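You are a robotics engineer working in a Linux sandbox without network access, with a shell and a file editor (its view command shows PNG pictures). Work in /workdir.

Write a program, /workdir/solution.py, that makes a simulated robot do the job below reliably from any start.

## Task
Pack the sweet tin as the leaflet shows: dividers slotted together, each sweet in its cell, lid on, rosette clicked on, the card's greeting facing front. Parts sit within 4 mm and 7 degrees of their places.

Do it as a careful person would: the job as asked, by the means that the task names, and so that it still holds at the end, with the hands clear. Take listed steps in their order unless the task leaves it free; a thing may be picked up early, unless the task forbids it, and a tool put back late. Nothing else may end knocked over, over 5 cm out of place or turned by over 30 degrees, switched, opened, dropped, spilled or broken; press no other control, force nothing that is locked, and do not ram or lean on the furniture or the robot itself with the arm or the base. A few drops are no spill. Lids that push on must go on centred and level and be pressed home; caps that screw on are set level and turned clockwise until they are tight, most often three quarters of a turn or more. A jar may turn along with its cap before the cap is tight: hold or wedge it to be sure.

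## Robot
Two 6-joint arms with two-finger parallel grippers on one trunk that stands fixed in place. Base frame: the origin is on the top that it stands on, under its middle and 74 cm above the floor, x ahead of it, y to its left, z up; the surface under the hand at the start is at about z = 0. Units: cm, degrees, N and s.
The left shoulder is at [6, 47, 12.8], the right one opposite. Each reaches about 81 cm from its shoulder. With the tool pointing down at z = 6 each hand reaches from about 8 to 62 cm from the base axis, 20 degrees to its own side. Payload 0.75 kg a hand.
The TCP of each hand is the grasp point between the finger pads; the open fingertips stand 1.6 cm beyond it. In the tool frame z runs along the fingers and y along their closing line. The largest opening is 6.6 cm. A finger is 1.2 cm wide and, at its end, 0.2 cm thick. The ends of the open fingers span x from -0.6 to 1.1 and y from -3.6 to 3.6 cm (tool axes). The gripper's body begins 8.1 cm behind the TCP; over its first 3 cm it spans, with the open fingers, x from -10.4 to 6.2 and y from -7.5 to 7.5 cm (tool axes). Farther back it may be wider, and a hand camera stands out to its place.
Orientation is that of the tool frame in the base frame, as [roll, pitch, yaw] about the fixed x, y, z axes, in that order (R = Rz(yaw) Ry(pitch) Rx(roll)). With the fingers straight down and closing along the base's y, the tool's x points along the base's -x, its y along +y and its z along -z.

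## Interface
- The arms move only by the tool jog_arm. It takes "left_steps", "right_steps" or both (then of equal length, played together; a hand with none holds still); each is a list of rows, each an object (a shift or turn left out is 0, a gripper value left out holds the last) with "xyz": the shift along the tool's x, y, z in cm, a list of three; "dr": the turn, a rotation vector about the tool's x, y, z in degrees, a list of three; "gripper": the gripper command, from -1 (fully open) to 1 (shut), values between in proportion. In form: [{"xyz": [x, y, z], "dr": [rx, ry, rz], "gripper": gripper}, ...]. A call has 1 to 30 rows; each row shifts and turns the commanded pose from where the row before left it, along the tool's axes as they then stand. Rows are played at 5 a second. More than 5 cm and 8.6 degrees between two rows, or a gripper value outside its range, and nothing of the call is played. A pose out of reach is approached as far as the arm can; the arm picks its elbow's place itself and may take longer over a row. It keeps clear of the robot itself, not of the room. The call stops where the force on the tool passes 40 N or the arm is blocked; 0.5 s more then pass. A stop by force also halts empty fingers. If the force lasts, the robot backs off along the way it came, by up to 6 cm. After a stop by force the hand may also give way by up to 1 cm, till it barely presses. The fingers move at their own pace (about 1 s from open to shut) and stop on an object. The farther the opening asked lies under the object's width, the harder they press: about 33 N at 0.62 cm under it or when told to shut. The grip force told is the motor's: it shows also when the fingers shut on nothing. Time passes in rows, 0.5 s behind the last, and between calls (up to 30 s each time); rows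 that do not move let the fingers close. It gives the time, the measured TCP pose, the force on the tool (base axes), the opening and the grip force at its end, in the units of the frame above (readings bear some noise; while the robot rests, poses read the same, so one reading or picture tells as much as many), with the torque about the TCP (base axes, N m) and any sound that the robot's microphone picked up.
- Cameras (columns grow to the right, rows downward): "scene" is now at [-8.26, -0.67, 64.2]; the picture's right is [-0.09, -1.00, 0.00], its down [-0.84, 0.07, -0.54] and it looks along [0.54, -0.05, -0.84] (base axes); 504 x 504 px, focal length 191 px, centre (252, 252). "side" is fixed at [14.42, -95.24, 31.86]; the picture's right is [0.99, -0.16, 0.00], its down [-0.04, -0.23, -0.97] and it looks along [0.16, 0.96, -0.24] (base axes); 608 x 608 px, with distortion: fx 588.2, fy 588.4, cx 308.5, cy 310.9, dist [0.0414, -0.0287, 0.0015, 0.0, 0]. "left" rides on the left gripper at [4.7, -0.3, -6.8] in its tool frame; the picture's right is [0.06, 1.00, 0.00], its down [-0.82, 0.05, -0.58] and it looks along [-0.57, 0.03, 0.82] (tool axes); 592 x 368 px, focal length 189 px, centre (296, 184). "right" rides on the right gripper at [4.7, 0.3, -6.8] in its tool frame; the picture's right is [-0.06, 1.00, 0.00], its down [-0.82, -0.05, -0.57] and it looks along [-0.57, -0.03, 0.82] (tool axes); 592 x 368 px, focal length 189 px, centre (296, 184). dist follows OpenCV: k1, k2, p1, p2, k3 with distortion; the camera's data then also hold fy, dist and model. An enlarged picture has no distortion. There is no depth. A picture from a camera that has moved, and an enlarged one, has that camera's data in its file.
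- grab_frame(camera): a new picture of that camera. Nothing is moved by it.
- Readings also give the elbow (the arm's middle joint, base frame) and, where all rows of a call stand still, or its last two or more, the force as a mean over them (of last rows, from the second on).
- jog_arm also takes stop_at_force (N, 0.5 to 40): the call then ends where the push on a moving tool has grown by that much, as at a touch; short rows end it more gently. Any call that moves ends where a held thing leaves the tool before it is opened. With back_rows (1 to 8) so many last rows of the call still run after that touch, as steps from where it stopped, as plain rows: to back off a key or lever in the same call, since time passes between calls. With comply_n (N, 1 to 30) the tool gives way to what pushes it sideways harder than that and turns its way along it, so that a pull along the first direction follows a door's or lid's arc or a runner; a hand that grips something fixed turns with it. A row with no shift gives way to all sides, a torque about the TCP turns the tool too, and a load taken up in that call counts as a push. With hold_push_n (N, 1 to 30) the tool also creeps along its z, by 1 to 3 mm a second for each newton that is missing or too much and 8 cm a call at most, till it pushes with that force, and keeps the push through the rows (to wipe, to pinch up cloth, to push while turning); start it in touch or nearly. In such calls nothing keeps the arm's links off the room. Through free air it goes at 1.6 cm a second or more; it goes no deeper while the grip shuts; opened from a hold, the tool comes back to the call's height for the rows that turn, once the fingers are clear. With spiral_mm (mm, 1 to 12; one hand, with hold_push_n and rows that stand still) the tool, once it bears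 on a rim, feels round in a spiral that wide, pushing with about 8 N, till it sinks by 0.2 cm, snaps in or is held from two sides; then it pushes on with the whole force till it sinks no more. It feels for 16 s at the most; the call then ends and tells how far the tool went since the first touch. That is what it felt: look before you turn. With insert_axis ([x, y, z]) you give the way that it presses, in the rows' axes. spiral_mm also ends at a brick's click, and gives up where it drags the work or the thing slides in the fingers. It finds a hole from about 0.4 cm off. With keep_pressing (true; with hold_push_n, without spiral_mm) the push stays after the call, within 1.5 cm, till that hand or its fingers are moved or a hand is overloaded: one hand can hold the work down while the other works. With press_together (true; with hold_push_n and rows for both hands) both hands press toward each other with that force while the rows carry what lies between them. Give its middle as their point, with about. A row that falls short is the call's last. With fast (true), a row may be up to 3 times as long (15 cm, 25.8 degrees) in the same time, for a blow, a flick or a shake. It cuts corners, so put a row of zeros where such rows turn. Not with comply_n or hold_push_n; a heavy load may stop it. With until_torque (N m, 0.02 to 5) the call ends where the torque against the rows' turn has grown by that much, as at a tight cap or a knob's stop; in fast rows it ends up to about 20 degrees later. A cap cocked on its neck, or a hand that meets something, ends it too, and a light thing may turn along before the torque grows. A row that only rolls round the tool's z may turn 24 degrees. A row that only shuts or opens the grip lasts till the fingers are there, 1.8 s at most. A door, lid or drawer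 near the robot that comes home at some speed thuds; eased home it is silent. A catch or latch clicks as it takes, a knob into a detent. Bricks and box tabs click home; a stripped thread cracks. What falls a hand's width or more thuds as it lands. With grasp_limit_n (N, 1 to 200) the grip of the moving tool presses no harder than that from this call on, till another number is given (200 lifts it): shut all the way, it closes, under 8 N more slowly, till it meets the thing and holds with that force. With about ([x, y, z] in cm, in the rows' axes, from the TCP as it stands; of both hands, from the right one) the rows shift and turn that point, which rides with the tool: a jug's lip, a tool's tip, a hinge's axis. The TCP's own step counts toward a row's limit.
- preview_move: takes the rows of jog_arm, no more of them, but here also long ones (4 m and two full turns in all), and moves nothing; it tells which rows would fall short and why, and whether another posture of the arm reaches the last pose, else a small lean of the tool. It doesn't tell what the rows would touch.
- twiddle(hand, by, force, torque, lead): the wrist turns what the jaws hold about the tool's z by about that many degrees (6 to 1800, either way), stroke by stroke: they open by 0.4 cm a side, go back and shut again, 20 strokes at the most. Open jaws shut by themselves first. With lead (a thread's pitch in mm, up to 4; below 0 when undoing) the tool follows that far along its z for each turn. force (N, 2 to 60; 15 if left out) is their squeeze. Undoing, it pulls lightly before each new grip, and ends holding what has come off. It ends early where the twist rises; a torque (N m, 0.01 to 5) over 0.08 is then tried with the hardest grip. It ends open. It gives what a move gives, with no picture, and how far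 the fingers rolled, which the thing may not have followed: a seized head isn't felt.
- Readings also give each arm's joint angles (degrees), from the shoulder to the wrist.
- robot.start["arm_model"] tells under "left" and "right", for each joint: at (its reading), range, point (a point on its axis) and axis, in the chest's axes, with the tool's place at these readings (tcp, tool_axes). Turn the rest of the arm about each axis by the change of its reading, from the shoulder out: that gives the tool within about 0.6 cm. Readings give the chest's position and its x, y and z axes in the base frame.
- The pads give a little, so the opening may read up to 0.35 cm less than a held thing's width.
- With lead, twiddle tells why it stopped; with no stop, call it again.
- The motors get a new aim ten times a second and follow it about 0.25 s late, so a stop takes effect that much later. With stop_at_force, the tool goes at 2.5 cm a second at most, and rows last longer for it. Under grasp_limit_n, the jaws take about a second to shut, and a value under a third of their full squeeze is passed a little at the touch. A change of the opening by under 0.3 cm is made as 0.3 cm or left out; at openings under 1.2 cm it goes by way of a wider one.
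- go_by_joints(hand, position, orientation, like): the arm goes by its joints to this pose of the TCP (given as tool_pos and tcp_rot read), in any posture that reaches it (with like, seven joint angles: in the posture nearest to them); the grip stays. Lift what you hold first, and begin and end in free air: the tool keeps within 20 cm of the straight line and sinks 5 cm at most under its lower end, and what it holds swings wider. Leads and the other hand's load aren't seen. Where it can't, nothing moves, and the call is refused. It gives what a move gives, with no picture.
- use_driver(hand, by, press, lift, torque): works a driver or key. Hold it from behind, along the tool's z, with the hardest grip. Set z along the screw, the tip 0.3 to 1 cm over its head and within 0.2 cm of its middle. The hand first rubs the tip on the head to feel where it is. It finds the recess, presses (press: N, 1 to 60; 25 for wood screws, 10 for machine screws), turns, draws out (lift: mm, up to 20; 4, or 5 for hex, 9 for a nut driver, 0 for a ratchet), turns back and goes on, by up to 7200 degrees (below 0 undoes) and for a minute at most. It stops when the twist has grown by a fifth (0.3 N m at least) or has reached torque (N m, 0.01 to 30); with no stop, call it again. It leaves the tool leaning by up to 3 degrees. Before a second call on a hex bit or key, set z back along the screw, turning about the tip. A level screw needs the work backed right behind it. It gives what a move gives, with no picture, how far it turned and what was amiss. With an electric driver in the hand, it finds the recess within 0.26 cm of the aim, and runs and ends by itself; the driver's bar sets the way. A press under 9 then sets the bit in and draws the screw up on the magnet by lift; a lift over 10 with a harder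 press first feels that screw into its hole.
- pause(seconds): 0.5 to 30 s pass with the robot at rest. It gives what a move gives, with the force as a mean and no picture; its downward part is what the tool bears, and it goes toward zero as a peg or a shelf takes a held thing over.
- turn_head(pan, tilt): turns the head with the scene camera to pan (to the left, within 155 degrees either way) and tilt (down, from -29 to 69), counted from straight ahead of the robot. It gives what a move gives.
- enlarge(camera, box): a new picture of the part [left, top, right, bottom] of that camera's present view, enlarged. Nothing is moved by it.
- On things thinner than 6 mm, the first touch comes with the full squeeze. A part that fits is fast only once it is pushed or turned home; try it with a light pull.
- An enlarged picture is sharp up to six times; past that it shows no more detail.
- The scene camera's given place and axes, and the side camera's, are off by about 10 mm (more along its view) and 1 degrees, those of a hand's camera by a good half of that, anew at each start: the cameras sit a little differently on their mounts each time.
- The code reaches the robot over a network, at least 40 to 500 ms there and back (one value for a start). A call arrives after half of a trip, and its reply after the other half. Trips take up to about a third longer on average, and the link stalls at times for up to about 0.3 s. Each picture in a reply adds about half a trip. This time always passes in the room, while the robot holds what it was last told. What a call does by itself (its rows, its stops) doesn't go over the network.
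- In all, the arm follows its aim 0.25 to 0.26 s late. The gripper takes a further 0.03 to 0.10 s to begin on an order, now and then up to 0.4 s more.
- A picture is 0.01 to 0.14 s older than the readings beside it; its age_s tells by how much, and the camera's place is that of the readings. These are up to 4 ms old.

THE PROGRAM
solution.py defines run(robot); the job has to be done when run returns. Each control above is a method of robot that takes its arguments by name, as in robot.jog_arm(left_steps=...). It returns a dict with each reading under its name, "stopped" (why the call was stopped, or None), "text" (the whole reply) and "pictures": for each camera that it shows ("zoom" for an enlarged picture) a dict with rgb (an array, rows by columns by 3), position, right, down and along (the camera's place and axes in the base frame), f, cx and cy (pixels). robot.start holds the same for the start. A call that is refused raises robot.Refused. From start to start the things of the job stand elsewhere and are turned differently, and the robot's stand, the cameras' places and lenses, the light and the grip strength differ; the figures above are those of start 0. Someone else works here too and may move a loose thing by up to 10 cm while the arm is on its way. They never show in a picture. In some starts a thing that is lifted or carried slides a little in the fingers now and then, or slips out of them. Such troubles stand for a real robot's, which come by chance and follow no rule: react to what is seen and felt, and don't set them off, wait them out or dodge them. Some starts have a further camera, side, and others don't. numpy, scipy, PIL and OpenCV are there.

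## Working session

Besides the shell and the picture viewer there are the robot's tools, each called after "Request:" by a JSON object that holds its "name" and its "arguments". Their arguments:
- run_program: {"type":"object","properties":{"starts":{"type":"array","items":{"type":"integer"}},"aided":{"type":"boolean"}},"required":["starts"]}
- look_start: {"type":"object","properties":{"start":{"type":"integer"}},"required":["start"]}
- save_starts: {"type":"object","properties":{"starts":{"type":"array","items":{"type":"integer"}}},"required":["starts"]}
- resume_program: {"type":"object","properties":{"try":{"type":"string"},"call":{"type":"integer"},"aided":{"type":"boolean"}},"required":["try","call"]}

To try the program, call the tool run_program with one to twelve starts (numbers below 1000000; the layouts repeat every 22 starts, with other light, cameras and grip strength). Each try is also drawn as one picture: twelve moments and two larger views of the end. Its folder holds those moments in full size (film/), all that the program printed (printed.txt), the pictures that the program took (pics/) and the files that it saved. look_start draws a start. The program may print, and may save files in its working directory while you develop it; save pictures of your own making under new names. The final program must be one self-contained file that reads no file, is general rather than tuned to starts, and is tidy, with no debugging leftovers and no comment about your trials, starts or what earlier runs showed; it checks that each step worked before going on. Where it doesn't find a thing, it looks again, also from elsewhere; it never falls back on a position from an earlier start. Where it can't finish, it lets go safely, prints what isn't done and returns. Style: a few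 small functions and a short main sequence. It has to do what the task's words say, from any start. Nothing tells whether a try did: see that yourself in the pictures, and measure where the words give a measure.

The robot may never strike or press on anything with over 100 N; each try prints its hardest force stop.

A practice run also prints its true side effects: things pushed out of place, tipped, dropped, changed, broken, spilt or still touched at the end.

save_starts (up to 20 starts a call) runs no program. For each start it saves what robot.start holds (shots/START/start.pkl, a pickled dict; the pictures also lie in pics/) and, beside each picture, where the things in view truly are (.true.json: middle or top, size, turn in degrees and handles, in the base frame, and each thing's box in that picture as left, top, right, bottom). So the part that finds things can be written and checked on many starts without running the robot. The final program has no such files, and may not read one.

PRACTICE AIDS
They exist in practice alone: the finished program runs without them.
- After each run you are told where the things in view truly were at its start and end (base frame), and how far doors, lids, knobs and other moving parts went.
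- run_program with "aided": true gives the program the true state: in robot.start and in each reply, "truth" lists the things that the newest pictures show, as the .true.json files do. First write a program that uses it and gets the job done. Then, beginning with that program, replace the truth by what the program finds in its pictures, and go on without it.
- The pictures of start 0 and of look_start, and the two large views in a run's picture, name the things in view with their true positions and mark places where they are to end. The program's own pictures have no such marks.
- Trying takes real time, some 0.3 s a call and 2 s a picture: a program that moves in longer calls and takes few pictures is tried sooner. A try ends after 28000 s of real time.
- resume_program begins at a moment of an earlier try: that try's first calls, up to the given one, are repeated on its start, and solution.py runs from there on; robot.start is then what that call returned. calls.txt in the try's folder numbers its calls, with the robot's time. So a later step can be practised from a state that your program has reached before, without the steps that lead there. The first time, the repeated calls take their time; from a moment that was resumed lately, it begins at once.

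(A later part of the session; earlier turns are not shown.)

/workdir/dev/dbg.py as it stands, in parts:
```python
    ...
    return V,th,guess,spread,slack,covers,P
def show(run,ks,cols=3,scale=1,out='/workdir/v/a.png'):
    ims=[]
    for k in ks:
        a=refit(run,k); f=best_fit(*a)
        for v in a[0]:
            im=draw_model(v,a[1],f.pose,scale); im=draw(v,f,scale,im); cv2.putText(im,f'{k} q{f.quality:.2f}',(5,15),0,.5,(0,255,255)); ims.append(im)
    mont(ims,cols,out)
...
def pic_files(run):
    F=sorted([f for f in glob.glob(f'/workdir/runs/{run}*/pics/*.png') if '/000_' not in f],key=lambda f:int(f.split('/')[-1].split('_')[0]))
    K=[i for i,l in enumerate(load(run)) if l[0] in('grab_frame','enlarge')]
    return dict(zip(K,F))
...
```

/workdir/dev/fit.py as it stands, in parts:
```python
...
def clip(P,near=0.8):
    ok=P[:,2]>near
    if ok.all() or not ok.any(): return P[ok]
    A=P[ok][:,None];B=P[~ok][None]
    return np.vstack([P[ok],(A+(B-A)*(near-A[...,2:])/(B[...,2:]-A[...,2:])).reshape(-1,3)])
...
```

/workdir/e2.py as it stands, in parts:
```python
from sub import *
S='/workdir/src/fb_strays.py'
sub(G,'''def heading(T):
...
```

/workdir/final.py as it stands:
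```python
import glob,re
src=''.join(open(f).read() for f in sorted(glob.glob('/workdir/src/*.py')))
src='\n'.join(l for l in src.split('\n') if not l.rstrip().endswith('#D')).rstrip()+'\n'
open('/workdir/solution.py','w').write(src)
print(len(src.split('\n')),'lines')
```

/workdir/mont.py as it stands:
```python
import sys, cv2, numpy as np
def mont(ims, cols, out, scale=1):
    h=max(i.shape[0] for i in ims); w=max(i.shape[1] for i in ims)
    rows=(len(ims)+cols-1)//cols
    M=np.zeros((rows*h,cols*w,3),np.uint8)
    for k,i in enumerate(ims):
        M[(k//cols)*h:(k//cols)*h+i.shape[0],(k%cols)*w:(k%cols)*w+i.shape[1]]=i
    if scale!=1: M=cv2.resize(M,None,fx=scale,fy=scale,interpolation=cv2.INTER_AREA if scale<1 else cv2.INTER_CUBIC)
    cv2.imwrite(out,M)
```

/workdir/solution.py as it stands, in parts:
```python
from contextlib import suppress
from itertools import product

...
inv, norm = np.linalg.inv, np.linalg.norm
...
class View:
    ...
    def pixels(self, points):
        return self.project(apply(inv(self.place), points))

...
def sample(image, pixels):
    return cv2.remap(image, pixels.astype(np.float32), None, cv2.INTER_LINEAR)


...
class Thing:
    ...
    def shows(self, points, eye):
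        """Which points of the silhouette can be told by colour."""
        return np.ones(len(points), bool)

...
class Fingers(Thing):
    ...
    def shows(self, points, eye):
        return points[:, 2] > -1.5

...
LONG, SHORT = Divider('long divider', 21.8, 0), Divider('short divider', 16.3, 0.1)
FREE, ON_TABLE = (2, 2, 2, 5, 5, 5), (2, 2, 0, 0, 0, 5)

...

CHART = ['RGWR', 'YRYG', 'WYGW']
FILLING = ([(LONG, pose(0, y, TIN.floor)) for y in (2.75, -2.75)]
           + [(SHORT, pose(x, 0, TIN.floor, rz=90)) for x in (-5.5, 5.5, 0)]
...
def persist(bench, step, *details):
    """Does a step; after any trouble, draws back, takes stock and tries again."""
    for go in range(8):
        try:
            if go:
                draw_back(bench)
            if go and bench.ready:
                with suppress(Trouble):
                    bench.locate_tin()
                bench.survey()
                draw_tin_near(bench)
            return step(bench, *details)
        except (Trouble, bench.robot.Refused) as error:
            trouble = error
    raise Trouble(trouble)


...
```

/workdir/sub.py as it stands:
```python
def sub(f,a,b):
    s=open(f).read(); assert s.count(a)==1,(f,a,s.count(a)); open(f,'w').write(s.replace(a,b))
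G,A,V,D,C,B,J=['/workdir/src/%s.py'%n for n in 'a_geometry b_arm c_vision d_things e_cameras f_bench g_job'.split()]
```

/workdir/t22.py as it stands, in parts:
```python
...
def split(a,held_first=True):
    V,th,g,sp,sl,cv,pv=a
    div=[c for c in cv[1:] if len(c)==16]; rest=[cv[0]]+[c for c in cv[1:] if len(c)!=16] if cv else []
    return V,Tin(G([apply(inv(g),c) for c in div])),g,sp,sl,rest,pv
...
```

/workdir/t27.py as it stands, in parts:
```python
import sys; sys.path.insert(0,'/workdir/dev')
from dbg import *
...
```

View /workdir/runs/054_start157/film.png

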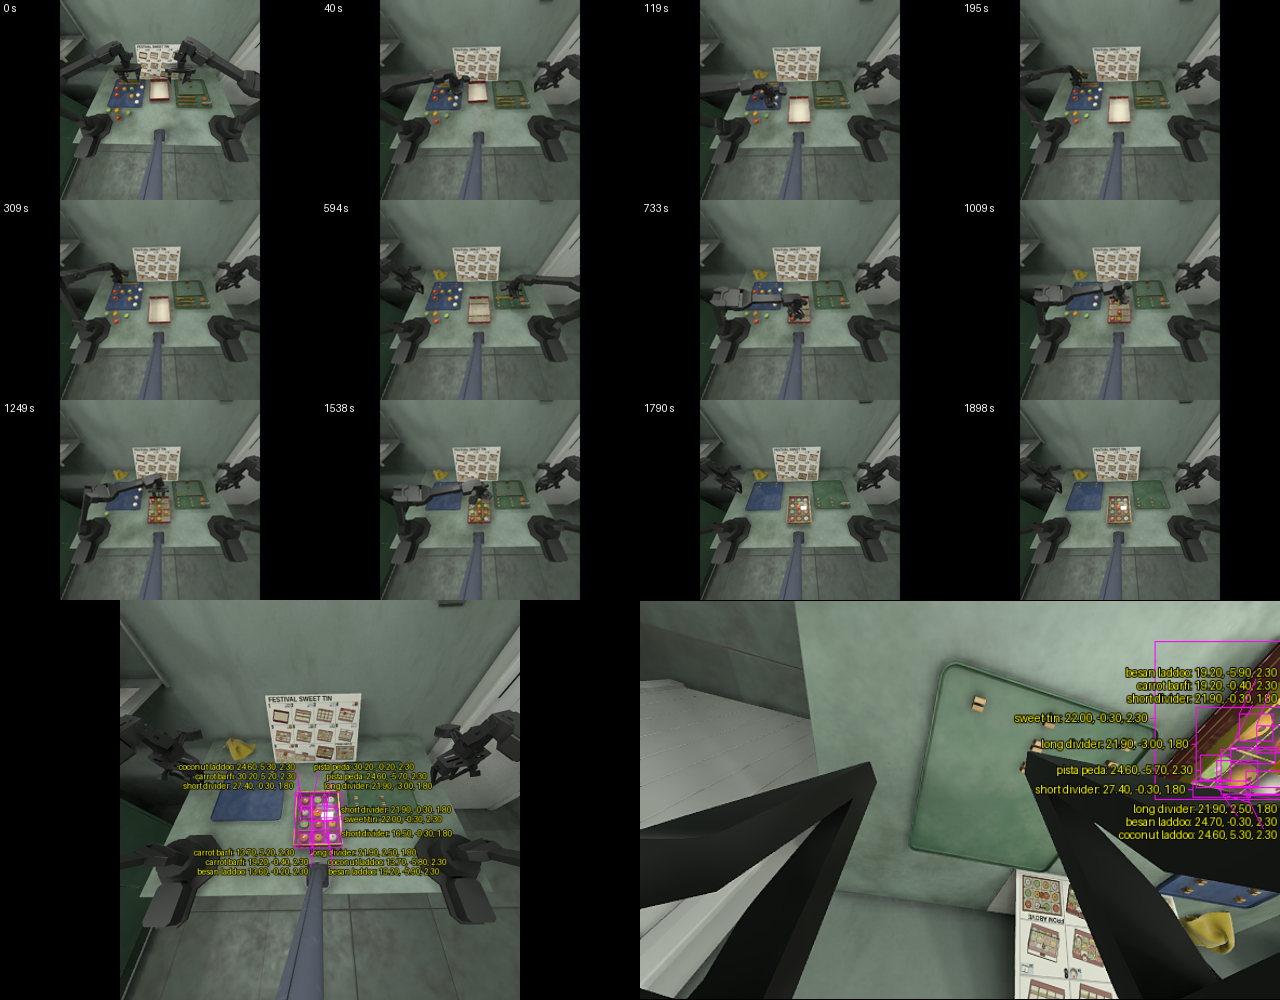

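```bash
cd /workdir; cat > t28.py <<'E'
import sys; sys.path.insert(0,'/workdir/dev')
from dbg import *
best={}
for d in sorted(glob.glob('/workdir/runs/04[4-9]_*')+glob.glob('/workdir/runs/05*_*')):
    best[int(d.split('start')[1])%22]=d
print(sorted(best))
ims=[]
for L in sorted(best):
    d=best[L]
    F=sorted(glob.glob(d+'/pics/*.png'),key=lambda f:int(f.split('/')[-1].split('_')[0]))
    Z=[f for f in F[:14] if 'zoom' in f]
    im=cv2.imread(Z[5]); cv2.putText(im,'L%d %s'%(L,d[-8:]),(5,490),0,.7,(0,255,255),2); ims.append(im)
mont([cv2.resize(i,None,fx=.6,fy=.6,interpolation=cv2.INTER_AREA) for i in ims],6,'/workdir/v/a.png')
E
python t28.py; awk 'length>128 {print FILENAME": "FNR": "$0}' solution.py
```

```text
[0, 1, 2, 3, 4, 5, 6, 7, 8, 9, 10, 11, 12, 13, 14, 15, 16, 17, 18, 19, 20, 21]
solution.py: 590:             agree[:, creased] += (agree[:, creased] > 0) * creases[creased] * (sample(lines, pixels[:, creased]) @ [1, -1j] * upward).real
solution.py: 913:           'Y': Sweet('besan laddoo', BALL, [(1, -0.77, -1), (-1, 1.7, 0), (0, 0.62, -1)], [(1, -1.15, 0), (0, -0.5, 1), (0, 0.9, -1)]),
solution.py: 1435:         down = min(downs, key=lambda D: np.degrees(np.arccos(np.clip(D[2, :3] @ upright, -1, 1))) / 40 + 0.01 * norm(D[:3, 1] - T[:3, 1]))
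```

View /workdir/v/a.png

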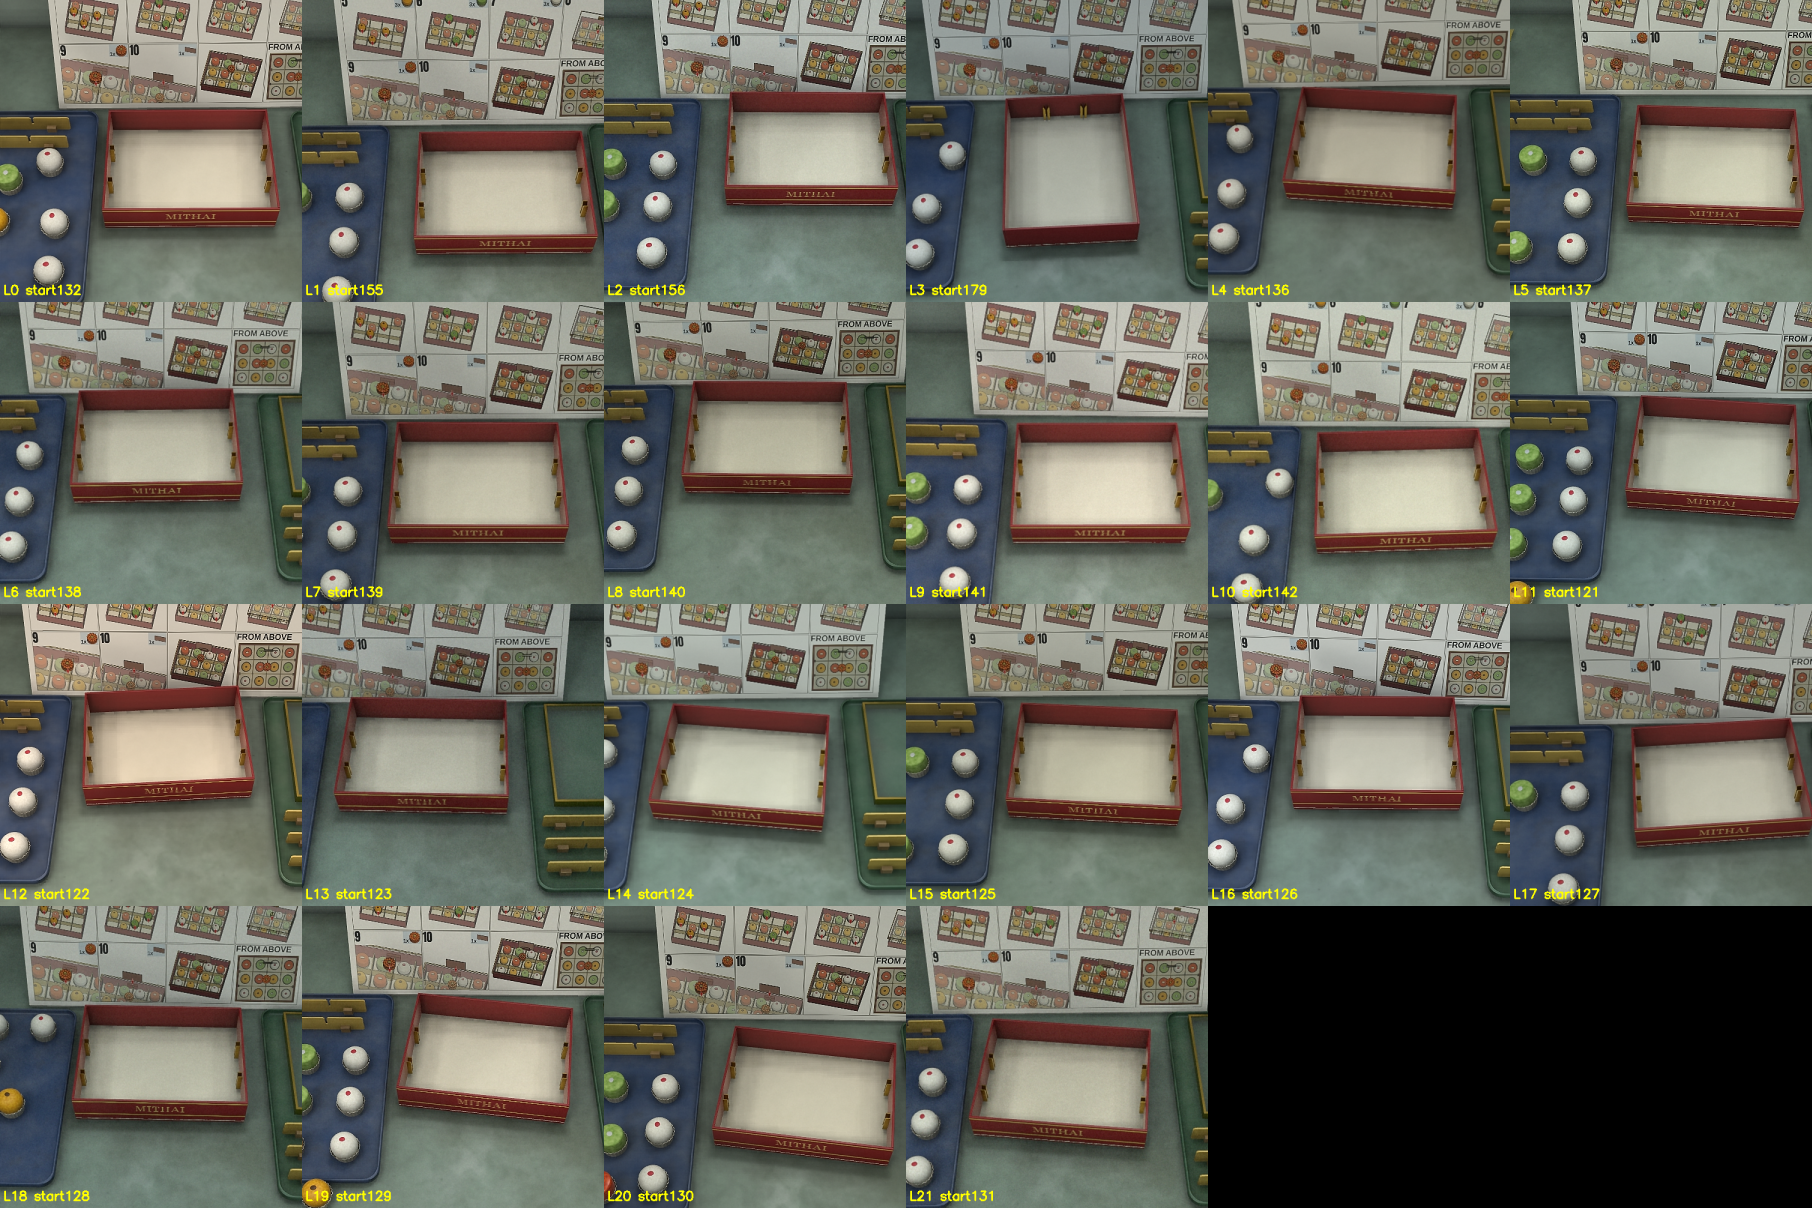

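```bash
cd /workdir; cat > t29.py <<'E'
import sys; sys.path.insert(0,'/workdir/dev')
from dbg import *
best={}
for d in sorted(glob.glob('/workdir/runs/04[4-9]_*')+glob.glob('/workdir/runs/05*_*')):
    best[int(d.split('start')[1])%22]=d
def get(L):
    F=sorted(glob.glob(best[L]+'/pics/*.png'),key=lambda f:int(f.split('/')[-1].split('_')[0]))
    return cv2.resize(cv2.imread([f for f in F[:14] if 'zoom' in f][5])[:230],None,fx=2,fy=2,interpolation=cv2.INTER_CUBIC)
S=cv2.SIFT_create(); ref=get(14); m=np.zeros(ref.shape[:2],np.uint8); m[:310]=255; k0,d0=S.detectAndCompute(ref,m); ims=[]
for L in sorted(best):
    im=get(L); k,d=S.detectAndCompute(im,None)
    M=[a for a,b in cv2.BFMatcher().knnMatch(d0,d,k=2) if a.distance<.8*b.distance]
    H,_=cv2.findHomography(np.float32([k[a.trainIdx].pt for a in M]),np.float32([k0[a.queryIdx].pt for a in M]),cv2.RANSAC,3)
    w=cv2.warpPerspective(im,H,ref.shape[1::-1])[100:310,450:900].copy(); cv2.putText(w,'L%d'%L,(3,20),0,.7,(255,0,0),2); ims.append(w)
mont(ims,4,'/workdir/v/a.png')
E
python t29.py
```

```text
(no output)
```

View /workdir/v/a.png

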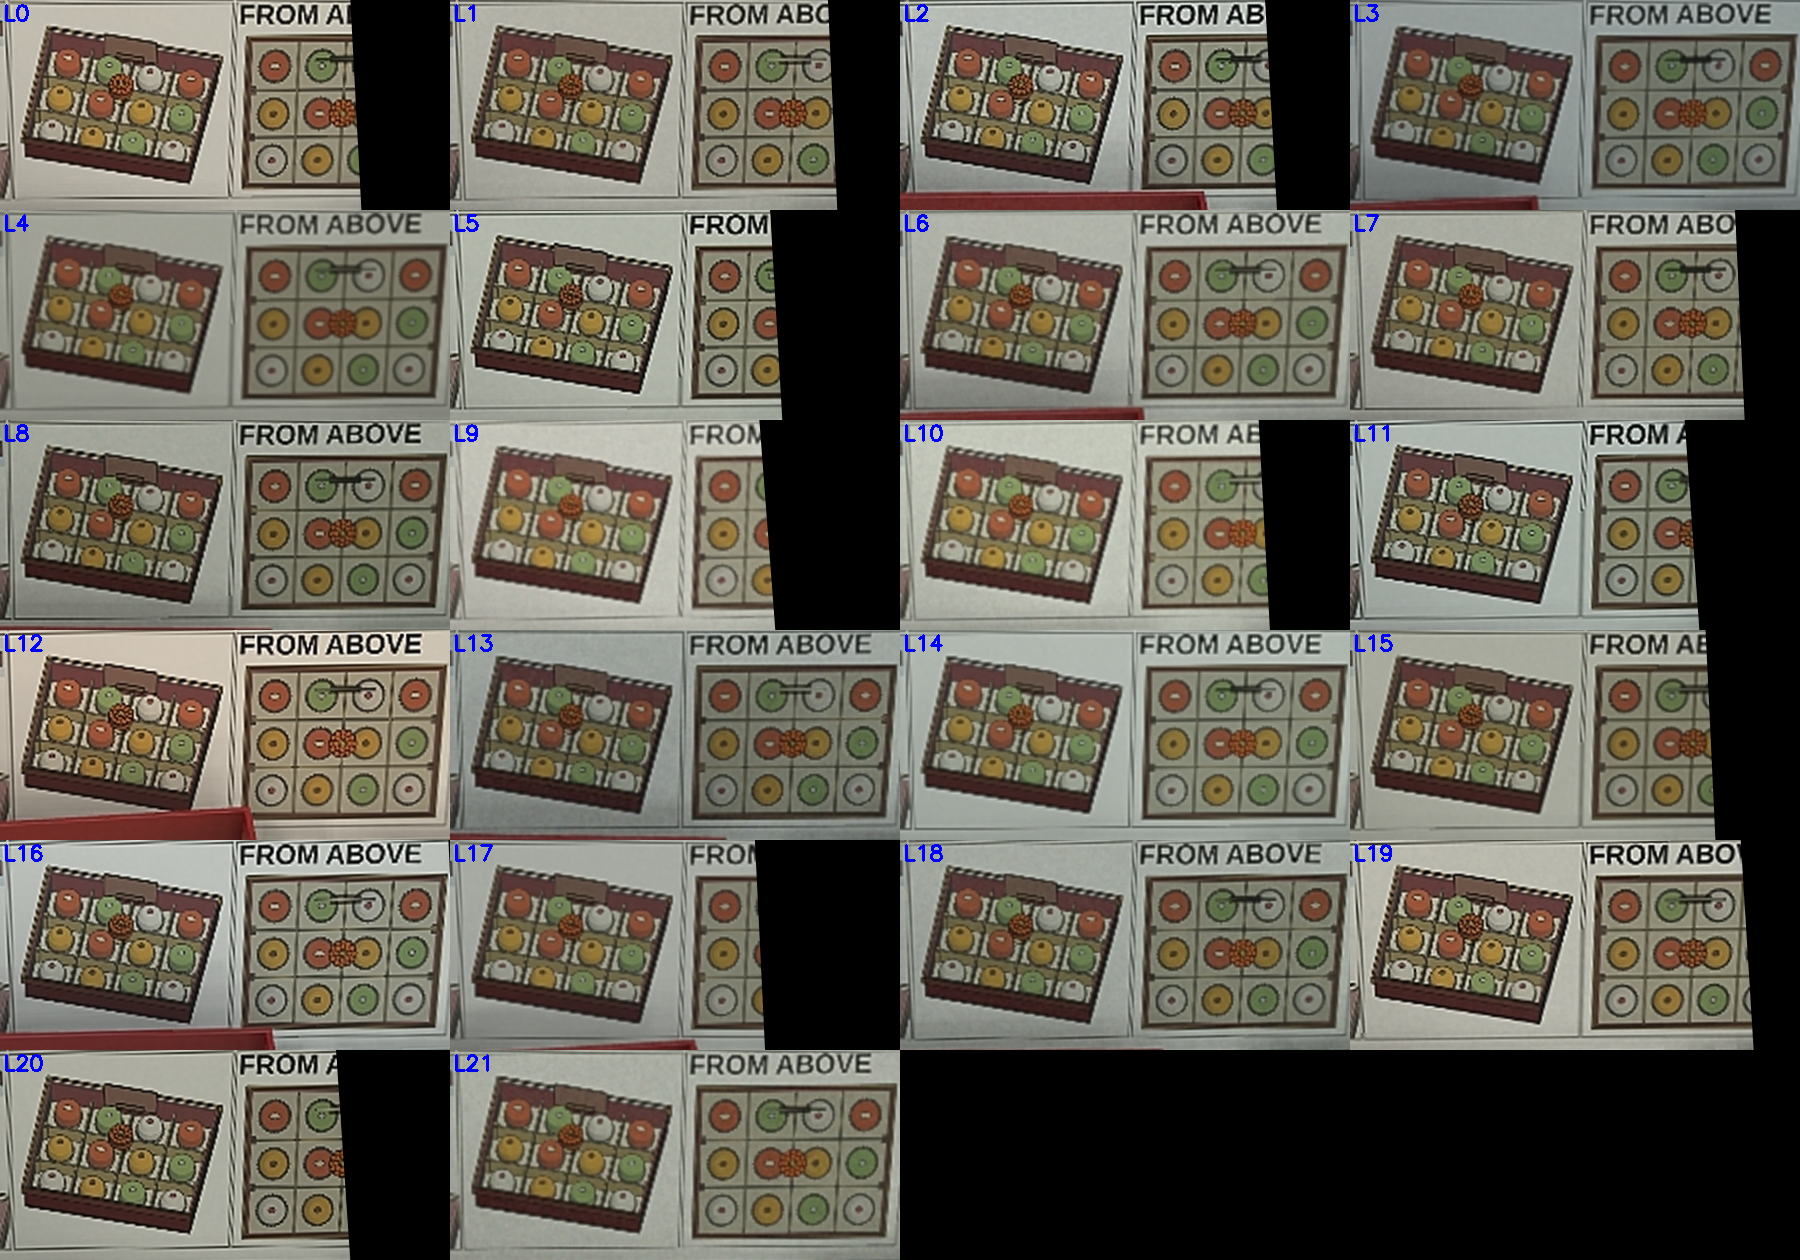

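```bash
cd /workdir; python - <<'E'
from sub import *
sub(G,"from contextlib import suppress\n",'''"""Packs the sweet tin as the leaflet shows.

The tin is slid within reach of both hands, and each arm is tuned by looking at it. Then every part is found by its
colour and outline, taken and lined up by sight, set in its place and looked at again before the next one is fetched.
"""
from contextlib import suppress
''')
sub(D,"FREE, ON_TABLE = (2, 2, 2, 5, 5, 5), (2, 2, 0, 0, 0, 5)","FREE = 2, 2, 2, 5, 5, 5")
sub(D,"""(0, 0.62, -1)], [(1, -1.15, 0), (0, -0.5, 1), (0, 0.9, -1)]),""","""(0, 0.62, -1)],
                     [(1, -1.15, 0), (0, -0.5, 1), (0, 0.9, -1)]),""")
sub(V,"""            agree[:, creased] += (agree[:, creased] > 0) * creases[creased] * (sample(lines, pixels[:, creased]) @ [1, -1j] * upward).real
""","""            aligned = (sample(lines, pixels[:, creased]) @ [1, -1j] * upward).real
            agree[:, creased] += (agree[:, creased] > 0) * creases[creased] * aligned
""")
S='/workdir/src/fb_strays.py'
sub(S,"""        down = min(downs, key=lambda D: np.degrees(np.arccos(np.clip(D[2, :3] @ upright, -1, 1))) / 40 + 0.01 * norm(D[:3, 1] - T[:3, 1]))
""","""        down = min(downs, key=lambda D: np.degrees(np.arccos(np.clip(D[2, :3] @ upright, -1, 1))) / 40
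                   + 0.01 * norm(D[:3, 1] - T[:3, 1]))
""")
sub(J,"CHART = ['RGWR', 'YRYG', 'WYGW']\n","CHART = ['RGWR', 'YRYG', 'WYGW']  # the leaflet's view from above, back row first\n")
sub(J,"except (Trouble, bench.robot.Refused) as error:","except (Trouble, ValueError, cv2.error, bench.robot.Refused) as error:")
E
python build.py; python final.py; python -c "
import solution; print(len(solution.STEPS))"; grep -n "#" solution.py | grep -v "^[0-9]*:# ---"; tail -62 solution.py; cp solution.py final_055.py
```

```text
1700 lines
20
1575:CHART = ['RGWR', 'YRYG', 'WYGW']  # the leaflet's view from above, back row first
        if not (sweet.stands([view], found) and seated(sweet, bench.tin @ goal, found)):
            found = inspect(bench, plan(bench, sweet, [bench.tin @ goal], goal))
            if found is None or not seated(sweet, goal, found):
                bench.packed = [(thing, place) for thing, place in bench.packed if place is not goal]


def put_back(bench):
    """Sets down what a hand still holds where it was taken from."""
    errand = bench.errand
    if errand and errand.arm.load is not None:
        arm, T = errand.arm, errand.source @ inv(errand.arm.load)
        arm.travel(raised(T, 6), 9)
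        with suppress(Trouble):
            arm.move(T, 0.6)
        let_go(arm, errand.thing)


def draw_back(bench):
    """Takes both hands up and out of the way; a hand that holds something keeps it."""
    for arm in bench.arms:
        arm.forget()
        if arm.tool[2, 3] < 12:
            if arm.load is None:
                arm.grip(min(arm.opening + 0.8, FULL_OPENING))
            arm.rise(12 - arm.tool[2, 3])
    bench.park()


def persist(bench, step, *details):
    """Does a step; after any trouble, draws back, takes stock and tries again."""
    for go in range(8):
        try:
            if go:
                draw_back(bench)
            if go and bench.ready:
                with suppress(Trouble):
                    bench.locate_tin()
                bench.survey()
                draw_tin_near(bench)
            return step(bench, *details)
        except (Trouble, ValueError, cv2.error, bench.robot.Refused) as error:
            trouble = error
    raise Trouble(trouble)


def pack(bench, steps):
    for thing, place in remaining(bench, steps):
        persist(bench, install, thing, place)


def run(robot):
    bench = Bench(robot)
    try:
        persist(bench, get_ready)
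        pack(bench, FILLING)
        persist(bench, recheck)
        pack(bench, STEPS)
    except Trouble as trouble:
        print('Not done, as %s: %s' % (trouble, ', '.join(thing.name for thing, _ in remaining(bench))))
    for step in (put_back, draw_back, draw_back):
        with suppress(Trouble, robot.Refused):
            step(bench)
```

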